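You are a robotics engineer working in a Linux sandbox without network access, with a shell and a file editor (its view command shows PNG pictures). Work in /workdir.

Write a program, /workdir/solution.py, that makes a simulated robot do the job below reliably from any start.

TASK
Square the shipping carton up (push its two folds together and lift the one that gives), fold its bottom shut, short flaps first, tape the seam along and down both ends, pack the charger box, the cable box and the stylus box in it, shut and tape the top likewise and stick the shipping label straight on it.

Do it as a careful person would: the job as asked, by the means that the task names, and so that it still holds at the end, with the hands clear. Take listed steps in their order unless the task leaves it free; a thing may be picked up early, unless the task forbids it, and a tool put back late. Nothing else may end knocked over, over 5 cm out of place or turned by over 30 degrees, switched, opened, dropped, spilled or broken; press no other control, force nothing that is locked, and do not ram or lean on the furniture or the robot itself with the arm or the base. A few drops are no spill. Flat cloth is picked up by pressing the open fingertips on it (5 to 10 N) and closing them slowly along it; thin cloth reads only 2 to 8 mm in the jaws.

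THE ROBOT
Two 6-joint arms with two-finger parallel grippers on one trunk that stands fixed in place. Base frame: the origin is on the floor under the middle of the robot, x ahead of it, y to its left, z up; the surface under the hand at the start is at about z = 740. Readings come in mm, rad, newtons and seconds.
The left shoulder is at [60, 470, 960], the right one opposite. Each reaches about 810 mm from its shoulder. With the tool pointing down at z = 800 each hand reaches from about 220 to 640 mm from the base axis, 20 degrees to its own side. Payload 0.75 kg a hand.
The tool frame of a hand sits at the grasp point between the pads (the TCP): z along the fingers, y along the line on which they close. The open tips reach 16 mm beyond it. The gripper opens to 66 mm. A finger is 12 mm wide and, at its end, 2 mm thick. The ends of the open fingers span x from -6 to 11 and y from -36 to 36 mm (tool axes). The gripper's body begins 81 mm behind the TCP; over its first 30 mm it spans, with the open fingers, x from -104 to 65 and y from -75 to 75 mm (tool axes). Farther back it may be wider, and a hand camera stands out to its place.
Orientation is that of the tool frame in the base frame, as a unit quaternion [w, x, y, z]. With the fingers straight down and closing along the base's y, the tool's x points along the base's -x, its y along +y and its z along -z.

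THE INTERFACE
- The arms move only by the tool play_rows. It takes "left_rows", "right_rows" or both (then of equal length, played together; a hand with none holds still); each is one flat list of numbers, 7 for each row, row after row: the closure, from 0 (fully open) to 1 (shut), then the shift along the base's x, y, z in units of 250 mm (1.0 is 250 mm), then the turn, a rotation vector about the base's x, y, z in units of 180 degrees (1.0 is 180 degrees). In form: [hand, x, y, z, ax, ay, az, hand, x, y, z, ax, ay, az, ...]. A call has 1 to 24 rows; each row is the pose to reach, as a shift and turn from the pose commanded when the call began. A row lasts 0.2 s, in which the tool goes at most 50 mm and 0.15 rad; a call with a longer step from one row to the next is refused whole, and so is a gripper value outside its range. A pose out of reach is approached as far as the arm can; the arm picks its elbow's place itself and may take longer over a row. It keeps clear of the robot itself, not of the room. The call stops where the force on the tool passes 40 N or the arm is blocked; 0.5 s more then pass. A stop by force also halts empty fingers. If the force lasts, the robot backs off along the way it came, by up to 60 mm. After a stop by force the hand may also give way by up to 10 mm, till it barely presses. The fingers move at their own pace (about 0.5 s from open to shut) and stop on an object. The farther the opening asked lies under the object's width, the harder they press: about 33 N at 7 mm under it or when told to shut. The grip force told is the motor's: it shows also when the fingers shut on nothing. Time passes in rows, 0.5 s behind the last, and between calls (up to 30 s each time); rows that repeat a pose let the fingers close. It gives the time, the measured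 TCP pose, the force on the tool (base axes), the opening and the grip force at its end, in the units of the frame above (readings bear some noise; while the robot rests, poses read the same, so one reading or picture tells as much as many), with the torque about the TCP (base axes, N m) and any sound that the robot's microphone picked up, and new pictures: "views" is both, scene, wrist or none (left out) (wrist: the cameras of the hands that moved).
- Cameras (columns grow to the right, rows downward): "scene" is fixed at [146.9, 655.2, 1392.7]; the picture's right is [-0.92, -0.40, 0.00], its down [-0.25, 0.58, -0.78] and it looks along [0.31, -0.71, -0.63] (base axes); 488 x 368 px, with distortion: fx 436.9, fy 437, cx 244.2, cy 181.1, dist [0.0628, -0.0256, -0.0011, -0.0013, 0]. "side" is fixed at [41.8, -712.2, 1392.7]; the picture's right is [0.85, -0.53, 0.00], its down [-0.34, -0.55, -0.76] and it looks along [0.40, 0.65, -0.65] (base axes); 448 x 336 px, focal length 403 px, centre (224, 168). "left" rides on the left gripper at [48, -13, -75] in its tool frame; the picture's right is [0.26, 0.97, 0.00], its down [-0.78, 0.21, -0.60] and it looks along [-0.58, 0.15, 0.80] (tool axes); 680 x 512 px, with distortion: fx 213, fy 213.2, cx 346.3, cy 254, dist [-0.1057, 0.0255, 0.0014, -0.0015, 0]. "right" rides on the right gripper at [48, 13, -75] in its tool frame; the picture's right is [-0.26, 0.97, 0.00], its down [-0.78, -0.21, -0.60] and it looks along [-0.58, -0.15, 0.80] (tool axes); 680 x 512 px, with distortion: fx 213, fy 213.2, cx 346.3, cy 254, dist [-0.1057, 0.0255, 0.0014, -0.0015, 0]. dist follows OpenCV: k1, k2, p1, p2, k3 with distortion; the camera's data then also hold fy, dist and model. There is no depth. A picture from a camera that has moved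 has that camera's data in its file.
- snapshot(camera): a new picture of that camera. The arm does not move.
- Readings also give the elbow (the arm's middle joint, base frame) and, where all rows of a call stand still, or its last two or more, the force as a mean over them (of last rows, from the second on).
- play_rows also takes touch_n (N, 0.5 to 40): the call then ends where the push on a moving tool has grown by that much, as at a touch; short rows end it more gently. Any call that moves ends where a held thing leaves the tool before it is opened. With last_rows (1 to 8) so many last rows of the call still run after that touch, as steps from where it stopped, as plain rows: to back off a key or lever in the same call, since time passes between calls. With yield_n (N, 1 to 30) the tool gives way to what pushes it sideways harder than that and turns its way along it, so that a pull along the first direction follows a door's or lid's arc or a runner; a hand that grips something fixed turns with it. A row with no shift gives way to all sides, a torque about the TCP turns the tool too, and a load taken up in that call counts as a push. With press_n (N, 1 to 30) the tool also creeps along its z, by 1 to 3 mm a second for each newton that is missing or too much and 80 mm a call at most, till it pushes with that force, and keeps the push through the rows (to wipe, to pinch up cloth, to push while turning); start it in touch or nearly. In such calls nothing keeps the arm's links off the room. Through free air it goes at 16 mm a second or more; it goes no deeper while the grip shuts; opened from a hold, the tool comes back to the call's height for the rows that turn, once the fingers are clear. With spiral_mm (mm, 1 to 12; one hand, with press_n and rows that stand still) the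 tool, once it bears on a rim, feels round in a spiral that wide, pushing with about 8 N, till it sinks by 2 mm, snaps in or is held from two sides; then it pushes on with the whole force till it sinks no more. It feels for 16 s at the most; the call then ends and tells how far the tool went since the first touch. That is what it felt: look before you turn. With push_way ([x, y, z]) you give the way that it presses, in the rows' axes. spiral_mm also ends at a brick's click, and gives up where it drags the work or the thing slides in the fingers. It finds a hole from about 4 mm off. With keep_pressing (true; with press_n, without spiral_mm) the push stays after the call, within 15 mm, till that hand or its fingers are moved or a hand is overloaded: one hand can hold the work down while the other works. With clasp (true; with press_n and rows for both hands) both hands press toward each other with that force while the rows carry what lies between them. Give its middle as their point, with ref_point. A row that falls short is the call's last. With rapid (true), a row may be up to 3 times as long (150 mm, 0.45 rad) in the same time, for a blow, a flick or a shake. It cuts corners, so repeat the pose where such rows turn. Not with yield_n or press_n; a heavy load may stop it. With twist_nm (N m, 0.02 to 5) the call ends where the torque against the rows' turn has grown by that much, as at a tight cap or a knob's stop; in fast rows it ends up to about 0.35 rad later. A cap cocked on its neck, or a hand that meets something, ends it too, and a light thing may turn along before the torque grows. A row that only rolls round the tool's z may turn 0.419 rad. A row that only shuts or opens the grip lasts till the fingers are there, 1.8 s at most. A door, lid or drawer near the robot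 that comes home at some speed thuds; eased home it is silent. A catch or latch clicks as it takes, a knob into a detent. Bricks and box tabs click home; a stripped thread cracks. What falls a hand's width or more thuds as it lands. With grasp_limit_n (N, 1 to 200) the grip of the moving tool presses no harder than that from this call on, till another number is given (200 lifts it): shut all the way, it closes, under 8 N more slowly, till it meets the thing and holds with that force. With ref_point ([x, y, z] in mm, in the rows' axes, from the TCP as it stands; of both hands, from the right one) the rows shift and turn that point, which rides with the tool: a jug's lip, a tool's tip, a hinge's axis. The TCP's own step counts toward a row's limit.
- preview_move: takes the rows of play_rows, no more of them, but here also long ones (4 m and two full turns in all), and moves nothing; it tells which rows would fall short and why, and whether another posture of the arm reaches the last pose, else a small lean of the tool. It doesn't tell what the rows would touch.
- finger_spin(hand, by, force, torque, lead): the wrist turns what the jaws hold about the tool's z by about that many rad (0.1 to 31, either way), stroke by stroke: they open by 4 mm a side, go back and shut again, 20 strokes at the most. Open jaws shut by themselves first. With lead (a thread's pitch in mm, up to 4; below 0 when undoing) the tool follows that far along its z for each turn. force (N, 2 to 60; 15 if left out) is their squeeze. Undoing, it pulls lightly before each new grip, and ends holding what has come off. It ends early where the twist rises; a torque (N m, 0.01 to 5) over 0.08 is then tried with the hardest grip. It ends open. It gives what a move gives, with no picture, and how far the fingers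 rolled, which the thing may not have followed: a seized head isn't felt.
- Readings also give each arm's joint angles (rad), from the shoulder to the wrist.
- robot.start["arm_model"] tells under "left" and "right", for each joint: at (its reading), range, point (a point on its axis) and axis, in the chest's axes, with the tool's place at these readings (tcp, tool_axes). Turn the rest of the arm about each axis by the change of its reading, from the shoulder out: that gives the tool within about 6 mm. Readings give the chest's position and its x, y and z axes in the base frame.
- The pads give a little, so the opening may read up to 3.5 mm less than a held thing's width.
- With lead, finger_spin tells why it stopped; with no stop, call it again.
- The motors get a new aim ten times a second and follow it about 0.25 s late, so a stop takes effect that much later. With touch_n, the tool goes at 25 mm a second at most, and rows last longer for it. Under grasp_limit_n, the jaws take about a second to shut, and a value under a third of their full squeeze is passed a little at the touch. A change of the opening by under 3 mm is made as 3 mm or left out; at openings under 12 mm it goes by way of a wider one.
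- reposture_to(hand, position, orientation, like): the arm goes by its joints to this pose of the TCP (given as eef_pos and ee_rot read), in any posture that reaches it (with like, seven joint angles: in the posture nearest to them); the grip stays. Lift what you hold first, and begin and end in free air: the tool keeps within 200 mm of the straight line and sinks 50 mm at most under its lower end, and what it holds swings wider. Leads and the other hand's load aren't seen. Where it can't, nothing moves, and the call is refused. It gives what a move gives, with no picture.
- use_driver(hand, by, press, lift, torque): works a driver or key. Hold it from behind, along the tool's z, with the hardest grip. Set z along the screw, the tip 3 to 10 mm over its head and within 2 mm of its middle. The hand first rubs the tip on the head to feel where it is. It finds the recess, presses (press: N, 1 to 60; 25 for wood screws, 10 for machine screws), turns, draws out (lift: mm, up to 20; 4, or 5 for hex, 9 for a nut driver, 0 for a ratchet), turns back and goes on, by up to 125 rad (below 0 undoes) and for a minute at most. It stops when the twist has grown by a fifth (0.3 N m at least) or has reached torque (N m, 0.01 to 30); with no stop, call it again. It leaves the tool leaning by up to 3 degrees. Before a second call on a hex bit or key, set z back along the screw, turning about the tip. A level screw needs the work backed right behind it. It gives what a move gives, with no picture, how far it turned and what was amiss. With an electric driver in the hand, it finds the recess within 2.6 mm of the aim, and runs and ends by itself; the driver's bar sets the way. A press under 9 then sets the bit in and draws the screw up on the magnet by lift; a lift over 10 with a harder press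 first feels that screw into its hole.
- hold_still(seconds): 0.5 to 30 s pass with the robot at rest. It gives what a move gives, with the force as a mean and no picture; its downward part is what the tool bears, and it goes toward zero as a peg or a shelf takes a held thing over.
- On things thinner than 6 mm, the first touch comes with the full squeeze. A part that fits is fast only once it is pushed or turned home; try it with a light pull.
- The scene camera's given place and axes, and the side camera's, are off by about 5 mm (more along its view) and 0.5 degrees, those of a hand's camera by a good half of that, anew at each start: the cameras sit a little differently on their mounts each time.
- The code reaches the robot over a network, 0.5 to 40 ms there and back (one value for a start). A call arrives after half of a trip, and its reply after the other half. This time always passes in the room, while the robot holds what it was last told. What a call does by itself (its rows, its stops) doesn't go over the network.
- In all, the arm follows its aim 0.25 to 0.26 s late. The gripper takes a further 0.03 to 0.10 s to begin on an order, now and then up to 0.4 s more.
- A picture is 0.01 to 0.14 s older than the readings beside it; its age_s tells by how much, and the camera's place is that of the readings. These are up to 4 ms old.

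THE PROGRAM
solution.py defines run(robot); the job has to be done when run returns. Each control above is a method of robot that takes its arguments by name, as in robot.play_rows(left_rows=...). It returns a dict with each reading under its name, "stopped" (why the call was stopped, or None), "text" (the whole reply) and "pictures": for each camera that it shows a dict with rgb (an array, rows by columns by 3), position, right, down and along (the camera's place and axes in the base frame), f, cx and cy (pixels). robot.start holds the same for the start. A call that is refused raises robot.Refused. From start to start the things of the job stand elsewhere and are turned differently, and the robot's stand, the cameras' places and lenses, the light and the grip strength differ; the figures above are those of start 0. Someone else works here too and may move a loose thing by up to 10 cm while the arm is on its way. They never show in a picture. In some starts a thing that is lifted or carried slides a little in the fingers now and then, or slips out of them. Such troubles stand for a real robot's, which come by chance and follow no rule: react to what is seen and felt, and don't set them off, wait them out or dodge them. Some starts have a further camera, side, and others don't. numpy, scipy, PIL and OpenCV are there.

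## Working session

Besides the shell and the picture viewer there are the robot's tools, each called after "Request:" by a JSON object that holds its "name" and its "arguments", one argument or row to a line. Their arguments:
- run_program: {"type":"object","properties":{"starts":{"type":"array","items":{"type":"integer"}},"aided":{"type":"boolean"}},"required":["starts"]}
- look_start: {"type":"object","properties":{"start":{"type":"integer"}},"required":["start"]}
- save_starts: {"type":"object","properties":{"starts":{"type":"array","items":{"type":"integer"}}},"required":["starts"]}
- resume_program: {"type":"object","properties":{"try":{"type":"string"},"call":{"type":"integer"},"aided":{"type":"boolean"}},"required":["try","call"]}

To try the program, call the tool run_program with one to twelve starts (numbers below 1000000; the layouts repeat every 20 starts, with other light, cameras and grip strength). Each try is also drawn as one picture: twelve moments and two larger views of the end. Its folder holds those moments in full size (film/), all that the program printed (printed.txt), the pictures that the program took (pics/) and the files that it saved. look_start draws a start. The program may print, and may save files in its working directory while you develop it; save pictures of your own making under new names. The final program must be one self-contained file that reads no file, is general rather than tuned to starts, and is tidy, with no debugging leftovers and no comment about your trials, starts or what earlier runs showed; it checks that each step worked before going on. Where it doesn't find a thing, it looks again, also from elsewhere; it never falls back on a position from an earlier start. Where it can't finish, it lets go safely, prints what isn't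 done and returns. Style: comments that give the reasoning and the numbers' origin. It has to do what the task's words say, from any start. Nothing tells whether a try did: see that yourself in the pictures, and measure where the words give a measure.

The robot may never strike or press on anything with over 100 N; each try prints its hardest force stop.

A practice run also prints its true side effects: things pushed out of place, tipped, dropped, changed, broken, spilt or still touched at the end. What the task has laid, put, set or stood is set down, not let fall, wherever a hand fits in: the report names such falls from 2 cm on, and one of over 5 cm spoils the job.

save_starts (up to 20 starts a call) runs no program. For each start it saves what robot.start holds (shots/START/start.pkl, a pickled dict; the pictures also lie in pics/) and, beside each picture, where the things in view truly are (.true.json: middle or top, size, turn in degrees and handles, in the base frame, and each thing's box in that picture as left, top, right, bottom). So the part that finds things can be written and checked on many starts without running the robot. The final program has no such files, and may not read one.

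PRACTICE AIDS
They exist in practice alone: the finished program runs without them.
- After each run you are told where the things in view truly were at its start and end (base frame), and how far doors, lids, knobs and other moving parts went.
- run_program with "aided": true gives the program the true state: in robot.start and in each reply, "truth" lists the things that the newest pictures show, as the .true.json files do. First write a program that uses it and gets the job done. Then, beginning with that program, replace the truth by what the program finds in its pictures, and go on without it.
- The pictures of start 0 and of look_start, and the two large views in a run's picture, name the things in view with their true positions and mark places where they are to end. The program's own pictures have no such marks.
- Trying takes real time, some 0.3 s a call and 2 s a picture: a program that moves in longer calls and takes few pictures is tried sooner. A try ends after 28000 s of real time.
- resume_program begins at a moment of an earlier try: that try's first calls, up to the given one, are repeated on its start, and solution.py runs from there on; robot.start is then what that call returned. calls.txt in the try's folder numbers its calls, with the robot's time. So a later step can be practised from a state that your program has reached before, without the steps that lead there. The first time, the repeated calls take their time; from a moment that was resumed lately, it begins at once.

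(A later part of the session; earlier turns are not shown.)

```bash
cd /workdir && ls src && wc -l src/*.py && cat src/70_form.py
```

```text
10_geom.py
20_motion.py
30_view.py
40_calibrate.py
45_carton.py
50_see.py
55_see_carton.py
56_see_held.py
58_sight.py
60_boxes.py
70_form.py
80_tape.py
85_label.py
90_run.py
   170 src/10_geom.py
   339 src/20_motion.py
   215 src/30_view.py
   140 src/40_calibrate.py
    79 src/45_carton.py
   208 src/50_see.py
    76 src/55_see_carton.py
    45 src/56_see_held.py
   158 src/58_sight.py
   185 src/60_boxes.py
   446 src/70_form.py
   278 src/80_tape.py
   107 src/85_label.py
   193 src/90_run.py
  2639 total


# --------------------------------------------------------- squaring the carton

ASTRIDE = 26        # the jaws' opening round a fold


def lying(flat, angle=90):
    """The carton where the flat one lay, its right wall raised by this angle: its front wall stays on the table."""
    a = np.radians(angle)
    return Carton(flat @ shift(0, WIDE / 2 * (1 - np.cos(a)), BOARD + WIDE / 2 * np.sin(a)) @ turn(EY, -90), angle - 90)


def pin_runs(flat):
    """The left hand's shut tips come down beside the left fold, slide into its notch, and later draw back from it."""
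    return [[flat @ tipped(p, heading, dip, roll) for p in ((0, 195, 80), (0, 191, 0.5), (0, 185, 0.5), (0, 226, 18))]
            for heading in (-90, -75, -60, -110) for dip in (42, 46) for roll in (90, -90)]


def right_fold(angle):
    """The right fold's hinge, the right wall raised by this angle. From the upright on it is taken 4 mm low, to bear down on it."""
    a, radius = np.radians(angle), np.interp(angle, (70, 90), (150, 146))
    return vec(0, -36 - radius * np.cos(a), 3.7 + radius * np.sin(a))


def scoop(flat, side, angle, inward=0.0, up=0.0):
    """The right hand's lower fingertip in the right fold's notch."""
    dip = np.interp(angle, (0, 90, 135), (62, 39.5, 66.5))
    return flat @ tipped(right_fold(angle) + (0, inward, up), 90, dip, 90 * side, (4, -33 * side, 16))


def straddle(flat, side, angle, inward=0.0, up=0.0):
    """The right hand's fingertips on both walls of the right fold. In mid-air its notch is too small to be hit."""
    dip = max(angle / 2, 40)
    d, a = np.radians((dip, max(angle, dip)))
    beyond = ASTRIDE * (np.sin(d) + np.cos(d) / np.tan(a)) - BOARD / np.tan(a / 2)
    return flat @ tipped(right_fold(angle) + (0, beyond + inward, BOARD + up), 90, dip, 90 * side, (4, ASTRIDE / 2 * side, 16))


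def scoop_runs(flat, start=2, lead=scoop):
    return [[lead(flat, side, start, *((-14, 70) if lead is scoop else (-50, 35)))]
            + [lead(flat, side, angle) for angle in np.linspace(start, 134, 6)] for side in (1, -1)]


def flap_hold(carton, dip, aside, s, side=FAR):
    """The right hand's pinch on a long flap."""
    return (carton.flap(side) @ shift(0, 0, 58) @ turn(EZ, 90 * side) @ turn(EY, dip) @ turn(EX, aside)
            @ aim((0, 0, 0), -EZ, s * EX) @ pose(-vec(*CONTACT)))


def lift_runs(frame, site, skew=0.0, height=STANDING):
    """The right hand pinches the lying carton's upper flap and stands the carton up, its middle at this height."""
    steps = np.linspace(0, 1, 10)
    way = [blend(frame @ turn(EY, 90), site, s) @ turn(EY, 90 * s - 90) for s in steps]
    # Its lower edge has to slide, and would jam if it were pressed on the table; so it passes up to 8 mm above.
    for step, a in zip(way, steps * np.pi / 2):
        step[2, 3] = TABLE + height * np.sin(a) + (WIDE / 2 + 1) * np.cos(a) + 8 * np.sin(2 * a)
    # The flap has play in the fingers, so the hand leads by 16 degrees to get the carton over its dead centre.
    runs = [[flap_hold(Carton(f, skew), lead, aside, side) for f, lead in zip(way + way[-1:], [16] * 10 + [0])]
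            for aside in (-10, 0, 10, 30) for side in (1, -1)]
    return [[run[0] @ shift(0, 0, -45)] + run + [moved(run[-1], 35 * EZ)] for run in runs]


def zones(flat, site):
    """The parts of the table that the squaring and the later work need."""
    return [block(flat, (290, 400, 100)), block(flat, (190, 640, 100)), block(site, (270, 480, 100))]


def drag(job, goal):
    """Slide the flat carton to this place with the right hand's fingertips pressed on its middle."""
    rig, flat, right = job.rig, job.flat, job.rig.arms["right"]
    holds = [flat @ aim((0, -10, 12.5), turn(EX, lean)[:3, :3] @ -EZ, s * EX) @ shift(0, 0, -16) for lean in (0, 20) for s in (1, -1)]
    way = goal[:3, 3] - flat[:3, 3]
    rig.grip({"right": 66})
    hold = holds[rig.approach("right", [[moved(h, 60 * EZ), h, moved(h, way)] for h in holds], ("carton", "table"))]
    # A reading of 16 N is some 10 N of true push.
    for depth in range(-4, 13, 2):
        rig.move({"right": moved(hold, -depth * EZ)}, 60)
        if right.force[2] > 16:
            break
    rig.move({"right": moved(right.goal, way)}, 60)
    rig.move({"right": moved(right.goal, (right.goal - right.tool)[:3, 3] * (1, 1, 0))})
    rig.move({"right": moved(right.tool, 70 * EZ)})
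    job.lay_flat(moved(flat, way))


def swivel(job, goal):
    """Turn the flat carton to the goal's heading by a push on an edge, near a corner; False if there is no room for it.
    It turns about a point some 75 mm beyond its middle."""
    rig, flat = job.rig, job.flat
    angle = yaw_of(inv(flat) @ goal)
    mirror, pushes = vec(np.sign(angle), 1, 1), []
    for point, way, centre in (((-131, -150, 4), EX, 75 * EY), ((129, 150, 4), -EX, -75 * EY),
                               ((100, -186, 4), EY, -110 * EX), ((-100, 186, 4), -EY, 110 * EX)):
        point, way = point * mirror, way * mirror
        turned = [flat @ turn(EZ, a, centre * mirror) for a in np.linspace(0, angle, 4)]
        tips = [at(flat, point - 10 * way)] + [at(frame, point) for frame in turned] + [at(turned[-1], point - 6 * way)]
        if lying_room(job, turned[-1]) > min(lying_room(job, flat) - 3, 0):
            pushes += [(gap(turned[-1], goal)[0], turned[-1], [tipped(tip, heading, dip, roll) for tip in
                                                               [tips[0] + 50 * EZ] + tips + [tips[-1] + 50 * EZ]])
                       for heading, dip in ((0, 88), (30, 70), (70, 70)) for roll in (0, 180)]
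    rig.grip({"right": 0})
    for _, end, run in sorted(pushes, key=lambda push: push[0]):
        if rig.rate("right", run, ("carton", "table"))[2] > 5:
            rig.approach("right", [run], ("carton", "table"))
            rig.move({"right": run[1:]}, 60)
            job.lay_flat(end)
            return True
    return False


def open_up(job, start):
    """Push the folds together and lift the right one, from the angle at which the right wall stands. The creases
    spring back by about 45 degrees, so the wall is taken on to 134 degrees, which is as far as it goes."""
    rig, flat, (left, right) = job.rig, job.flat, job.rig.arms.values()

    def pin(inward, up=-6):
        return flat @ shift(0, -inward, up) @ inv(flat) @ touching

    def tip():
        return at(inv(flat) @ right.tool, (4, -33 * side, 16))

    def apart():
        return np.linalg.norm((at(inv(flat) @ left.tool, (4, 0, 16)) - tip())[1:])

    def squeeze(angle, inward, up=0, until=0):
        """Lead the right hand inward till the folds are that near or it reads 22 N, some 17 of them true.
        The push bends its wrist, which lowers the tip by a fifth of the overlap."""
        for inward in range(inward, 46, 5):
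            rig.move({"right": scoop(flat, side, angle, inward, up + inward / 5)}, 40, blocked=True)
            if apart() < until or -right.force @ flat[:3, 1] > 22:
                break
        return inward

    def gives(up):
        """The fold's edge is 7 mm high, and only a push near its hinge starts the walls apart. The tip comes to it from
        below, since a touch from above tips the carton. Gives the overlap that has taken the wall to 23 degrees, or None."""
        rig.move({"right": [scoop(flat, side, 2, -16, z) for z in (12, -4, up)]}, 50)
        rig.settle("right"); print('   ready', tip()); st()
        rig.move({"left": pin(1), "right": scoop(flat, side, 2, -2, up)}, 40)
        rig.move({"left": pin(4), "right": scoop(flat, side, 2, 6, up)}, 40, blocked=True)
        inward = squeeze(2, 12, up)
        before = apart(); print('   pushed', tip(), 'up %.1f apart %.1f inward %d' % (up, before, inward)); st()
        if before > 360:
            rig.move({"right": [scoop(flat, side, angle, inward - less, 2) for angle, less in ((5, 0), (10, 1), (16, 4), (23, 7))]}, 40)
            # At 23 degrees the folds are 7 mm nearer; a carton that only rose as a plank keeps its length.
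            inward = squeeze(23, inward - 7, until=before - 4.5); print('   lifted', tip(), 'apart %.1f inward %d' % (apart(), inward)); st('23')
            if 4 < before - apart() < 10:
                return inward
        rig.move({"left": [pin(1), pin(-6)], "right": [scoop(flat, side, 8, 4), scoop(flat, side, 6, -16)]}, 40)
        return None

    lead, opening = (scoop, 66) if start < 12 else (straddle, ASTRIDE)
    job.carton, job.doubts = lying(flat, start), [lying(flat, angle) for angle in (2, 15, 30, 45, 60, 80)]
    rig.grip({"left": 0, "right": opening}, grasp_limit_n=FIRM)
    runs = pin_runs(flat)
    _, beside, touching, away = runs[rig.approach("left", runs, ("carton", "flaps", "table"), -3)]
    rig.move({"left": [beside, pin(-6)]})
    side = (1, -1)[rig.approach("right", scoop_runs(flat, start, lead), ("carton", "flaps", "table", "arm"), -3)]
    if lead is straddle:
        overlap = 12
        rig.move({"left": [pin(1), pin(3)], "right": [lead(flat, side, start, -12, 6), lead(flat, side, start, overlap)]}, 40); st('astride')
    elif not (overlap := next(filter(None, map(gives, (0, 2, -2, 4, -4, 1, 6))), None)):
        raise Failed("the fold does not give")
    rig.move({"left": [pin(3)] * 7, "right": [lead(flat, side, *step) for step in
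                                              np.linspace((max(start + 5, 30), overlap), (82, 8), 7)]}, 50); st('82')
    # The left hand gets in the wall's way now. The right one bears down enough for the table's friction to take over.
    rig.move({"left": [pin(-2), away, away], "right": [lead(flat, side, angle, 6) for angle in (90, 100, 102)]}, 50); st('free')
    job.set_carton(lying(flat, 102))
    park(rig, "left")
    rig.move({"right": [lead(flat, side, angle, 5) for angle in (110, 120, 128, 134)]}, 50, rest=20); st("134")
    rig.move({"right": [lead(flat, side, angle, 5) for angle in range(130, 79, -10)] + [lead(flat, side, 75, -50, 30)]}, 70)
    job.set_carton(lying(flat, 82))


def stand_up(job):
    rig = job.rig
    for _ in range(3):
        if job.carton.stands:
            return
        height = TOP if job.carton.turned else STANDING
        park(rig, "left")
        runs = lift_runs(job.carton.frame, job.site, job.carton.skew, height)
        rig.grip({"right": 24})
        run = runs[rig.approach("right", runs, ("carton", "flaps"))]
        rig.move({"right": run[1]})
        rig.settle("right")
        rig.grip({"right": 0})
        job.expect(job.carton.moved_to(moved(job.site, height * EZ)))
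        rig.move({"right": run[2:-1]})
        rig.grip({"right": 24})
        rig.move({"right": run[-1]})
        sight_carton(job)
    raise Failed("the carton does not stand")


def true_up(job):
    """The right hand draws the carton to the site by its far flap, and the left one pushes the near wall till the
    corners are right: friction in the creases keeps the walls wherever they are put, some 12 degrees about square."""
    rig, carton = job.rig, job.carton
    far = Carton(moved(job.site, (carton.frame[2, 3] - TABLE) * EZ)).wall(FAR)

    def placed(skew):
        return carton.moved_to(far @ inv(Carton(np.eye(4), skew).wall(FAR)), skew)

    # A carton whose far flap is out of reach is first fetched by its near one.
    for side in (FAR, NEAR):
        runs = [[hold @ shift(0, 0, -50), hold, flap_hold(placed(carton.skew), 0, aside, s, side)]
                for aside in (10, 30, 45) for s in (1, -1) for hold in [flap_hold(carton, 0, aside, s, side)]]
        if rig.best("right", runs, ("carton", "flaps"))[2] > 0:
            break
    rig.grip({"left": 0, "right": 40})
    _, hold, there = runs[rig.approach("right", runs, ("carton", "flaps"))]
    rig.move({"right": hold})
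    rig.grip({"right": 0})
    rig.move({"right": there}, 60)
    rig.settle("right")
    job.set_carton(placed(carton.skew))
    if carton.skew < -2 and side == FAR:
        runs = [[tipped(at(placed(skew).wall(LEFT), (BOARD / 2 + 2, 52, 20)), yaw_of(job.site) - 80, dip, roll, (2, 0, 14))
                 for skew in (carton.skew - 14, 1)] for dip in (25, 35, 45) for roll in (0, 90, -90, 180)]
        clear, square_ = runs[rig.approach("left", runs, ("carton", "flaps"))]
        rig.move({"left": [square_, square_, clear]}, 50)
    rig.grip({"right": 16})
    rig.move({"right": there @ shift(0, 0, -50)})
    job.set_carton(placed(0))


# ------------------------------------------------------------------ the flaps

def push_short_flaps(job):
    """The open tube shears away between slippery fingertips. So each hand pushes with the end of a pad, which grips,
    while its other finger passes over the flap; and both push at once, since a crease is stronger than the table's friction."""
    rig, carton, runs = job.rig, job.carton, {}
    rig.grip({"left": 32, "right": 32})
    job.set_carton(carton, (LEFT, RIGHT))
    for hand, side, dips in (("left", LEFT, (40, 45)), ("right", RIGHT, (60, 70))):
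        first = min(carton.flaps[UPPER_FLAPS, side], 0) - 13
        tips = [at(carton.flap(side, angle=a), (BOARD / 2, 0, 58)) for a in np.linspace(first, 98, 14)]
        options = [[tipped(tip, yaw_of(carton.wall(side)) + 180, dip, 90 * s, (2, -16 * s, 16)) for tip in [tips[0] + 45 * EZ] + tips]
                   for dip in dips for s in (1, -1)]
        runs[hand] = options[rig.approach(hand, options, ("carton", "flaps", "worked flaps"), -8)]
    rig.move({hand: run[1:] for hand, run in runs.items()}, 60)
    rig.insist(*HANDS); cs(carton,'pushed',job.carton.turned)
    rig.robot.hold_still(seconds=2)
    rig.move({hand: run[:5:-1] + [moved(run[5], 70 * EZ)] for hand, run in runs.items()})
    carton.flaps[UPPER_FLAPS, [LEFT, RIGHT]] = 52
    job.set_carton(carton)


def pushers(carton, side, angle):
    """Runs in which the fingertips follow a long flap to this angle, on the face that they push. They come down clear of
    its edge, and for a push inward they may brace the carton first."""
    now, inward = carton.flaps[UPPER_FLAPS, side], angle > 0
    headings, dips = {NEAR: ((-55, -45), (35, 45)) if inward else ((-95, -88), (45, 52)),
                      FAR: ((100, 115, 135), (45, 55, 65)) if inward else ((0,), (70, 80, 88))}[side]
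    rolls = (0, 90, -90, 180) if side == NEAR or inward else (0, 180)
    # They push toward the left end, where the left hand reaches and its body clears the short flap.
    face = vec(BOARD / 2 + 2, 45, 55) if inward else vec(-BOARD / 2 - 2, 68, 60)
    face[1] *= 1 if side == FAR else -1
    tips = [at(carton.flap(side, angle=a), face) for a in np.linspace(min(now, 0) - 15 if inward else now + 14, angle, 14)]
    clear = tips[0] + carton.wall(side)[:3, 0] * inward * max(10, 10 - 0.8 * now)
    # The higher the brace, the less the carton tips. The near flap is still up then, and bears it close to its crease.
    lean, height = (min(now, 0), 16) if side == NEAR and now < 8 else (0, -11)
    brace = at(carton.flap(side, angle=lean), (BOARD / 2 + 5, face[1], height)) if inward else clear
    return [[tipped(tip, yaw_of(carton.frame) + carton.skew + heading, dip, roll, (2, 0, 14))
             for tip in [clear + 45 * EZ, clear, brace] + tips] for heading, dip, roll in itertools.product(headings, dips, rolls)]


def ready_pushers(job, angle):
    rig, runs = job.rig, {}
    rig.grip({"left": 0, "right": 46 * (angle < 0)})
    job.set_carton(job.carton, (NEAR, FAR))
    for hand, side in zip(HANDS, (NEAR, FAR)):
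        options = pushers(job.carton, side, angle)
        runs[hand] = options[rig.approach(hand, options, ("carton", "worked flaps") + ("flaps", "arm") * (angle > 0), -8)]
    return runs


def open_long_flaps(job, angle):
    """Bend both long flaps outward at once. Card keeps 58 % of what a fold has beyond 11 degrees."""
    rig, runs = job.rig, ready_pushers(job, angle)
    rig.move({hand: run[1:] for hand, run in runs.items()}, 70); cs(job.carton,'pushed',job.carton.turned)
    rig.robot.hold_still(seconds=2)
    rig.move({hand: run[::-1] for hand, run in runs.items()})
    job.carton.flaps[UPPER_FLAPS, [NEAR, FAR]] = 0.58 * (angle + 11)
    job.set_carton(job.carton)


def shut_long_flaps(job):
    """Fold the long flaps flat one by one, while the other hand braces the carton. False if one jams on a short flap."""
    rig, carton, runs = job.rig, job.carton, ready_pushers(job, 90)
    for hand, other, side in (("right", "left", FAR), ("left", "right", NEAR)):
        rig.move({hand: runs[hand][1:4:2], other: runs[other][1:3]}, 70)
        rig.move({hand: runs[hand][4:11]}, 70); cs(carton,'half',job.carton.turned)
        # Half way the soft wrists lag by some 25 mm. Unless that is made up, the tip slides to the flap's root.
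        ways = {hand: runs[hand][10:], other: runs[other][2:3] * 7}
        leads = {h: np.clip((way[0] - rig.arms[h].tool)[:3, 3], -20, 20) for h, way in ways.items()}
        rig.move({h: moved(way[0], leads[h]) for h, way in ways.items()}, 40)
        lags = [(way[0] - rig.arms[h].tool)[:3, 3] @ carton.frame[:3, 0] for h, way in ways.items()]
        jams = abs(lags[0] - lags[1]) > 18; print('   lags', np.array(lags), leads); cs(carton,'led',job.carton.turned)
        if not jams:
            rig.move({h: [moved(p, s * leads[h]) for p, s in zip(way, np.linspace(1, 0, 7))] for h, way in ways.items()}, 60)
            rig.insist(hand); cs(carton,'pushed',job.carton.turned)
            rig.robot.hold_still(seconds=4)
            carton.flaps[UPPER_FLAPS, side] = 50
        back = runs[hand][9 if jams else -1:2:-1]
        rig.move({hand: back, other: runs[other][2:3] * len(back)})
        if jams:
            break
    rig.move({hand: run[1::-1] for hand, run in runs.items()})
    job.set_carton(carton)
    return not jams


def crease(job, side, opening):
    """Pinch a short flap against its wall from above. Card keeps some 60 % of a fold, and a short flap that
    stands up jams the long ones, so it has to go to about 150 degrees once."""
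    rig, carton = job.rig, job.carton
    park(rig, "left")
    start = carton.flaps[UPPER_FLAPS, side] - 15
    # The inner fingertip follows the flap's arc, so that it need not slide; the outer one clears the wall.
    tips = [at(inv(carton.wall(side)) @ carton.flap(side, angle=a), (BOARD / 2, 0, 50))
            for a in np.linspace(min(start, 60), 140, 8)]
    runs = [[carton.wall(side) @ pose(p) @ turn(EY, -lean) @ aim((0, 0, 0), -EZ, s * EX) @ shift(-2, s * 32, -15)
             for p in [tips[0] + 50 * EZ] + tips] for lean in (0, 10) for s in (1, -1)]
    rig.grip({"right": 62})
    run = runs[rig.approach("right", runs, ("carton", "flaps"))]
    rig.move({"right": run[1:]}, 80); cs(carton,'down',job.carton.turned)
    rig.grip({"right": opening}); cs(carton,'pinched',job.carton.turned)
    rig.robot.hold_still(seconds=12)
    rig.grip({"right": 62})
    rig.move({"right": run[:3:-1] + [moved(run[4], 70 * EZ)]}, 80)
    carton.flaps[UPPER_FLAPS, side] = 90
    job.set_carton(carton)


def astray(job):
    """Is the carton skew, or too far from the site for the hands?"""
    off = inv(job.site) @ job.carton.frame
    return job.carton.skew < -3.5 or np.hypot(*off[:2, 3]) > 20 or abs(yaw_of(off)) > 6


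def fold_shut(job):
    """Short flaps first, then the long ones, which stay half shut. Over the boxes the short ones have less room to swing."""
    opening, in_way = dict.fromkeys((LEFT, RIGHT), 25 if job.carton.turned else 21), set()
    for _ in range(16):
        flaps = job.carton.flaps[UPPER_FLAPS]
        side = min((LEFT, RIGHT), key=lambda k: flaps[k] - 30 * (k in in_way))
        if min(flaps[NEAR], flaps[FAR]) > 40 and flaps[side] > 70:
            return
        if astray(job):
            true_up(job)
        elif flaps[side] >= 85 and not in_way:
            if not shut_long_flaps(job):
                in_way = {LEFT, RIGHT}
        elif max(flaps[NEAR], flaps[FAR]) > 5:
            open_long_flaps(job, -35)
        elif flaps[side] < 35:
            push_short_flaps(job)
        else:
            crease(job, side, opening[side])
            opening[side] = max(opening[side] - 6, 13)
            in_way.discard(side)
        sight_carton(job)
    raise Failed("the flaps are not folded in")


def splay(job):
    """Bend the long flaps outward, since the hand's body is as wide as the carton."""
    for angle in (-54, -58, -62, -66, -70, -70):
        if job.carton.flaps[UPPER_FLAPS, [NEAR, FAR]].max() < -17:
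            return
        if astray(job):
            true_up(job)
        else:
            open_long_flaps(job, angle)
        sight_carton(job)
    raise Failed("the long flaps do not stay open")


# ------------------------------------------------------------ turning it over

def pin_down(job, point, headings=(-25, -45, -65)):
    """The left hand's shut tips press on this point of the carton's frame, so that the table's friction holds it.
    The wrist is the softer the flatter the hand lies; these overlaps make about 15 N."""
    rig, point = job.rig, at(job.carton.frame, point)
    runs = [[tipped(point + z * EZ, heading, dip, roll) for z in (50, -overlap)]
            for heading in headings for dip, overlap in ((35, 30), (45, 24), (55, 17)) for roll in (0, 90)]
    rig.grip({"left": 0})
    rig.move({"left": runs[rig.approach("left", runs, ("carton", "flaps"), -5)][1]}, 60)


def lift_off(job, hand):
    job.rig.move({hand: moved(job.rig.arms[hand].goal, 90 * EZ)})


def let_go(job):
    lift_off(job, "left")
    park(job.rig, "left")


def tipping_runs(carton, end):
    """The right hand pinches the near lower flap by its right end and lays the carton on its far wall."""
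    way = [blend(carton.frame, end, s) for s in np.linspace(0, 1, 10)]
    for step, a in zip(way, np.linspace(0, np.pi / 2, 10)):
        step[2, 3] = TABLE + STANDING * np.cos(a) + (WIDE / 2 + BOARD) * np.sin(a)
    runs = [[step @ tipped((-(WIDE + BOARD) / 2, 17 - LONG / 2, 32 - STANDING), 90, dip, 0, CONTACT) for step in way]
            for dip in (30, 35, 40)]
    return [[run[0] @ shift(0, 0, -45)] + run + [run[-1] @ shift(0, 0, -45)] for run in runs]


def lay_down(job):
    """Only the fingers' pads hold card; their tips slide on it. So the carton is turned by a flap, in two quarter
    turns. The inner finger has to push the short flap aside, and the left hand holds the carton while it goes in and out."""
    rig = job.rig
    pin_down(job, (-58, 75, TOP))
    # The press may have shifted it; but the hand hides much, so the earlier sighting may have to do.
    with contextlib.suppress(Failed):
        sight_carton(job, ["right"])
    # Turned a little to the right, the lying carton offers its flap where the wrist clears the shoulder.
    end = moved(job.site, vec(55, 0, WIDE / 2 + BOARD)) @ turn(EZ, -15) @ turn(EY, 90)
    runs = tipping_runs(job.carton, end)
    rig.grip({"right": 24})
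    run = runs[rig.approach("right", runs, ("carton", "flaps"))]
    rig.move({"right": run[1]}, 40)
    rig.insist("right"); cs(job.carton,'in')
    rig.grip({"right": 0}); cs(job.carton,'pinched')
    let_go(job)
    carton = Carton(end @ turn(EY, 180), -job.carton.skew)
    carton.flaps[LOWER_FLAPS] = 90
    job.expect(carton)
    rig.move({"right": run[2:-1]}, 70); st('tip')
    pin_down(job, (WIDE / 2 + BOARD, 85, 0)); st('pinned')
    rig.grip({"right": 14}); st('open')
    rig.move({"right": run[-1]}, 60); st('out')
    let_go(job)


def turn_over(job):
    for _ in range(3):
        if job.carton.turned:
            return stand_up(job)
        lay_down(job)
        sight_carton(job)
    raise Failed("the carton does not tip over")
```

```bash
cd /workdir && cat src/85_label.py && cat src/90_run.py
```

```text
# ------------------------------------------------------------------ the label
# Its frame: origin in its middle, x along its length from the end that overhangs the feeder.

LABEL = (114.0, 76.0)
PINCH = 15 - LABEL[0] / 2
LABEL_PLACE = -34           # on the near flap, as the leaflet shows it, and 5 mm inside the carton's edge
# The pinch's way down: mm along the seam and over the top, and degrees steeper. Hanging, the label's far end
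# is 75 mm ahead of the fingers and 60 mm below; lying, it is 99 mm ahead.
LAYING = ((20, 100, 0), (20, 75, 0), (22, 55, 0), (30, 40, 0), (38, 25, 2), (42, 14, 6))


def over_carton(job, y, z):
    return job.carton.frame @ shift(LABEL_PLACE, y, TOP + z) @ turn(EZ, -90)


def label_runs(job, heading, dip, roll_, slide=np.eye(4)):
    """The left hand's ways: in at the overhanging end and off the feeder; and down on the near flap and out."""
    hand = tipped((0, 0, 0), heading, dip, roll_, (2, 0, 14))
    back = unit(hand[:3, 2] * (1, 1, 0))
    taking = [job.label @ pose(p) @ hand for p in (PINCH * EX - 35 * back, PINCH * EX, (PINCH - 25, 0, 35), (PINCH - 25, 0, 130))]
    laying = [over_carton(job, y, z) @ inv(slide) @ turn(EY, steeper + 20 - dip) @ hand for y, z, steeper in LAYING]
    return taking, laying + [moved(laying[-1], job.carton.frame[:3, :3] @ d) for d in ((0, 58, 0), (0, 78, 56))]


def label_way(job):
    """The pinch (heading, dip, roll) that suits both ends, and the joint angles at which each of them begins.
    The flatter the fingers, the less they bend the label; near the robot's platform they have to be steep."""
    best = (-np.inf, None)
    for way in itertools.product((0, -15, 15, -30), (20, 30, 42, 54), (90, -90)):
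        rated = [job.rig.rate("left", run, ("label", "carton", "flaps"), enough=6) for run in label_runs(job, *way)]
        if min(room for _, _, room in rated) > -3:
            (merit, take, _), (merit_, lay, _) = rated
            best = max(best, (merit + merit_ - 0.5 * way[1] - 0.1 * abs(way[0]) - np.abs(take - lay).sum(), (way, take, lay)),
                       key=lambda b: b[0])
    if best[1] is None:
        raise Failed("the left hand does not get at the label")
    return best[1]


def fetch_label(job):
    """Pinch the overhanging end, draw the label off and bring it over the carton; gives the pinch."""
    rig, left = job.rig, job.rig.arms["left"]
    park(rig, "right")
    rig.grip({"left": 20}, grasp_limit_n=FIRM)
    for _ in range(4):
        sight_label(job)
        planned, (way, take, lay) = job.label, label_way(job); print('   label way', way)
        rig.travel("left", take)
        rig.settle("left")
        # Seen from so flat an angle its place is good to a centimetre only: enough to tell that it is still there.
        sight_label(job, False)
        if gap(planned, job.label)[0] < 20:
            break
    else:
        raise Failed("the label does not lie still")
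    job.put_label(planned)
    taking, _ = label_runs(job, *way)
    rig.move({"left": taking[1]}, 40)
    rig.settle("left")
    rig.grip({"left": 0})
    rig.move({"left": taking[2:]}, 60)
    del rig.things["label"]
    left.load = np.c_[at(inv(taking[1]) @ job.label, [(PINCH + 45, 0, -30)]), 55]
    rig.travel("left", lay)
    rig.settle("left")
    left.load = NO_LOAD
    return way


def press_on(job, points):
    """The right hand's open fingertips press on these points of the carton's top, and stay on the last one.
    An overlap of 5 mm makes about 15 N."""
    rig = job.rig
    runs = [[job.carton.frame @ tipped((x, y, TOP + z), 90, dip, roll_) for x, y in points for z in (30, -5, 30)][:-1]
            for dip in (60, 70) for roll_ in (0, 180)]
    rig.grip({"right": 44})
    rig.move({"right": runs[rig.approach("right", runs, ("carton", "flaps"))][1:]}, 60)


def lay_label(job):
    """Lay it along the near flap, the drooping end first. Its glue holds on to the lower finger,
    so the right hand pins it while that is drawn out."""
    rig, way = job.rig, fetch_label(job)
    _, laying = label_runs(job, *way, sight_held_label(job))
    rig.move({"left": laying[1]}, 40)
    rig.settle("left")
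    rig.move({"left": laying[2:6]}, 40); watch_label(job, 'laid')
    press_on(job, [(LABEL_PLACE, -35)]); watch_label(job, 'pinned')
    rig.grip({"left": 8})
    rig.move({"left": laying[6:]}, 30); watch_label(job, 'off')
    park(rig, "left")
    lift_off(job, "right")


def stick_label(job):
    if (label := sight_stuck_label(job)) is None:
        lay_label(job)
        if (label := sight_stuck_label(job)) is None:
            raise Failed("the label is not on the carton")
    press_on(job, sorted(at(label, [(x, 0, 0) for x in (-45, -15, 15, 45)])[:, :2].tolist(), key=lambda p: p[1])); watch_label(job, 'pressed')
    lift_off(job, "right")
    label = sight_stuck_label(job)
    print('   label', None if label is None else (label[:2, 3], wrap(yaw_of(label), 90)))
    if label is None or abs(wrap(yaw_of(label), 90)) > 6:
        raise Failed("the label is not straight")


# -------------------------------------------------------------- the whole job

BOXES = {"stylus box": (160, 32, 22), "cable box": (96, 45, 24), "charger box": (80, 52, 36)}   # in packing order


class Box:
    def __init__(self, name):
        self.name, self.size, self.frame, self.packed = name, BOXES[name], None, False

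    def balls(self):
        length, width, _ = self.size
        return np.c_[at(self.frame, np.outer(np.linspace(width - length, length - width, 5) / 2, EX)), np.full(5, width / 2)]


class Job:
    """What is known of the things on the table; it keeps the arms' obstacles in step."""

    def __init__(self, rig):
        self.rig = rig
        self.boxes = {name: Box(name) for name in BOXES}
        self.label = None
        self.carton = None          # till the flat carton is opened
        self.doubts = []            # how else the carton may stand, till it is seen again

    def put(self, box, frame):
        box.frame = frame
        self.rig.things[box.name] = [block(frame, box.size)]

    def put_inside(self, box):
        box.packed = True
        self.rig.things.pop(box.name, None)

    def put_gun(self, frame):
        self.gun = frame
        roll_ = [block(frame @ shift(38, 10, 0) @ turn(EZ, yaw), (106, 44, 58)) for yaw in (0, 45, 90, 135)]
        self.rig.things["gun"] = roll_ + [block(frame, (130, 45, 58), (90, -37, 0)), block(frame, (200, 24, 34), (-53, -17.5, 0))]

    def put_label(self, frame):
        self.label = frame
        # Its glue takes hold of anything that brushes it, so it gets a margin, and nothing may pass under its free end.
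        self.rig.things["label"] = [block(frame, (LABEL[0] + 14, LABEL[1] + 14, 82), (0, 0, -34))]
        self.rig.things["feeder"] = [block(frame, (118, 120, 75), (26, 0, -37.5))]

    def put_leaflet(self, frame):
        self.rig.things["leaflet"] = [block(frame @ shift(0, s * 48, 133) @ turn(EX, s * 20), (420, 4, 282)) for s in (-1, 1)]

    def lay_flat(self, frame):
        self.flat = frame
        self.rig.things.update({"carton": [block(frame, (254, 370, 24))], "flaps": [], "worked flaps": []})

    def set_carton(self, carton, worked=()):
        self.carton = carton
        blocks = carton.blocks()
        self.rig.things["carton"] = blocks[:4] + blocks[8:]
        self.rig.things["flaps"] = [blocks[4 + k] for k in range(4) if k not in worked]
        self.rig.things["worked flaps"] = [blocks[4 + k] for k in worked]

    def expect(self, carton):
        self.doubts.append(self.carton)
        self.set_carton(carton)


def lying_room(job, flat):
    """The least gap that the flat carton has here. Its near flaps may overhang the table, but not its walls."""
    corners = at(flat, [(x, y, 10) for x in (-117, 0, 117) for y in (-175, -60, 60, 175)])
    return min(clearance(np.c_[corners, np.full(12, 10)], job.rig.blocks(("carton", "table", *BOXES))),
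               corners[:, 0].min() - job.front + 55)


def squaring_room(job, flat):
    """The least gap that the hands and the carton have while it is squared here and stood up at the site."""
    rig, skip = job.rig, ("carton", "table", "arm", *BOXES)
    swing = at(flat, [(x, y, z) for x in (-117, 117) for y in (-35, 100, 185, 280) for z in (60, 110, 150)])
    room = min(lying_room(job, flat), clearance(np.c_[swing, np.full(len(swing), 10)], rig.blocks(skip)))
    for hand, runs, opening in (("left", pin_runs, 0), ("right", scoop_runs, 66),
                                ("right", lambda f: lift_runs(lying(f).frame, job.site, -8), 24)):
        room = min(room, rig.best(hand, runs(flat), skip, opening)[2]) if room > 0 else room
    return room


def plan(job):
    """Choose the site, where the carton stands for all later work, and the place where it is squared: the nearest
    one that has room even if the carton misses it by 6 mm and 2 degrees. The carton has to lie about straight,
    since a stretched arm is too soft."""
    job.site = flat_pose(max(385, job.front + 110), -212, 10)
    if abs(yaw_of(job.flat)) < 13 and (room := squaring_room(job, job.flat)) > 2:
        return room, job.flat
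    places = [flat_pose(x, y, yaw) for x in range(300, 460, 10) for y in range(-390, -150, 20)
              for yaw in (-10, 0, 10, np.clip(yaw_of(job.flat), -10, 10))]
    best = (-8, None)
    for place in sorted(places, key=lambda f: np.dot(gap(f, job.flat), (1, 150))):
        room = np.inf
        for miss in ((-6, 0, 2), (6, 0, -2), (6, 0, 2), (-6, 0, -2)):
            room = min(room, squaring_room(job, place @ flat_pose(*miss, 0))) if room > best[0] else room
        best = max(best, (room, place), key=lambda b: b[0])
        if best[0] > 2:
            break
    if best[1] is None:
        raise Failed("no room to square the carton")
    return best


def make_room(job):
    room, place = plan(job)
    print('site', job.site[:2, 3], 'flat', job.flat[:2, 3], yaw_of(job.flat), 'place', place[:2, 3], yaw_of(place), room)
    clear_away(job, zones(place, job.site) + zones(job.flat, job.site)[:1])
    for attempt in range(10):
        sight_flat(job); print('   flat', job.flat[:2, 3], round(yaw_of(job.flat), 1))
        if squaring_room(job, job.flat) > np.clip(room, -1, 2) - 1 and (abs(yaw_of(job.flat)) < 14 or attempt > 4):
            return clear_away(job, zones(job.flat, job.site))
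        if not (gap(job.flat, place)[1] > 0.04 and swivel(job, place)):
            drag(job, place)
    raise Failed("the flat carton did not come to its place")


def square(job):
    """The carton's walls spring back, so they have to rest at 70 degrees at least."""
    for _ in range(4):
        angle = 90 + job.carton.skew if job.carton else 0
        if angle > 70:
            return
        if job.carton:
            flat = job.carton.frame @ inv(lying(np.eye(4), angle).frame)
            job.flat = flat_pose(*flat[:2, 3], yaw_of(flat))
        if angle < 12:
            job.carton = None
            job.lay_flat(job.flat)
            make_room(job)
        else:
            clear_away(job, zones(job.flat, job.site))
        open_up(job, angle if job.carton else 2)
        sight_carton(job)
    raise Failed("the carton does not stay open")


def back_off(job):
    """After a mishap the gun goes back to its place, and the hands let go and draw back the way they point."""
    rig = job.rig
    for hand, arm in reversed(rig.arms.items()):
        with contextlib.suppress(Failed, rig.robot.Refused):
            if len(arm.load) == len(GUN_BALLS) and arm.width > 12:
                rig.line({hand: moved(arm.goal, vec(0, -40, max(TABLE + 420 - arm.goal[2, 3], 0)))})
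                return_gun(job)
        with contextlib.suppress(Failed, rig.robot.Refused):
            arm.load = NO_LOAD
            rig.grip({hand: min(arm.width + 14, 66)}, grasp_limit_n=FIRM)
            if arm.goal[2, 3] < TABLE + 280:
                rig.line({hand: arm.goal @ shift(0, 0, -55)})
                rig.line({hand: moved(arm.goal, 50 * EZ)})
    for doubt in job.doubts:
        rig.things["carton"] += doubt.blocks()
    for hand in HANDS:
        with contextlib.suppress(Failed, rig.robot.Refused):
            park(rig, hand)
    if job.carton and "gun" not in rig.things:
        with contextlib.suppress(Failed, rig.robot.Refused):
            seek_gun(job)


def finish(job):
    for hand in HANDS:
        park(job.rig, hand)


STEPS = [("finding the things", survey), ("squaring the carton", square), ("standing it up", stand_up),
         ("folding the bottom shut", fold_shut), ("taping the bottom", tape), ("turning it over", turn_over),
         ("opening the top", splay), ("packing", pack), ("folding the top shut", fold_shut), ("taping the top", tape),
         ("labelling", stick_label), ("clearing the hands", finish)]


def work_at(job, name, step, attempts=7):
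    """Each step goes on from what the cameras show, so after a mishap it is simply begun again."""
    for attempt in range(attempts):
        try:
            if attempt and job.carton:
                sight_carton(job)
            step(job)
            return True
        except Exception as trouble:
            print("Trouble with %s: %s." % (name, trouble))
            back_off(job)
    return False


def run(robot):
    job = Job(Rig(robot))
    for k, step in enumerate(STEPS):
        if not work_at(job, *step):
            print("Not done: " + ", ".join(name for name, _ in STEPS[k:-1]) + ".")
            return
    print("The carton is packed, taped and labelled.")
```

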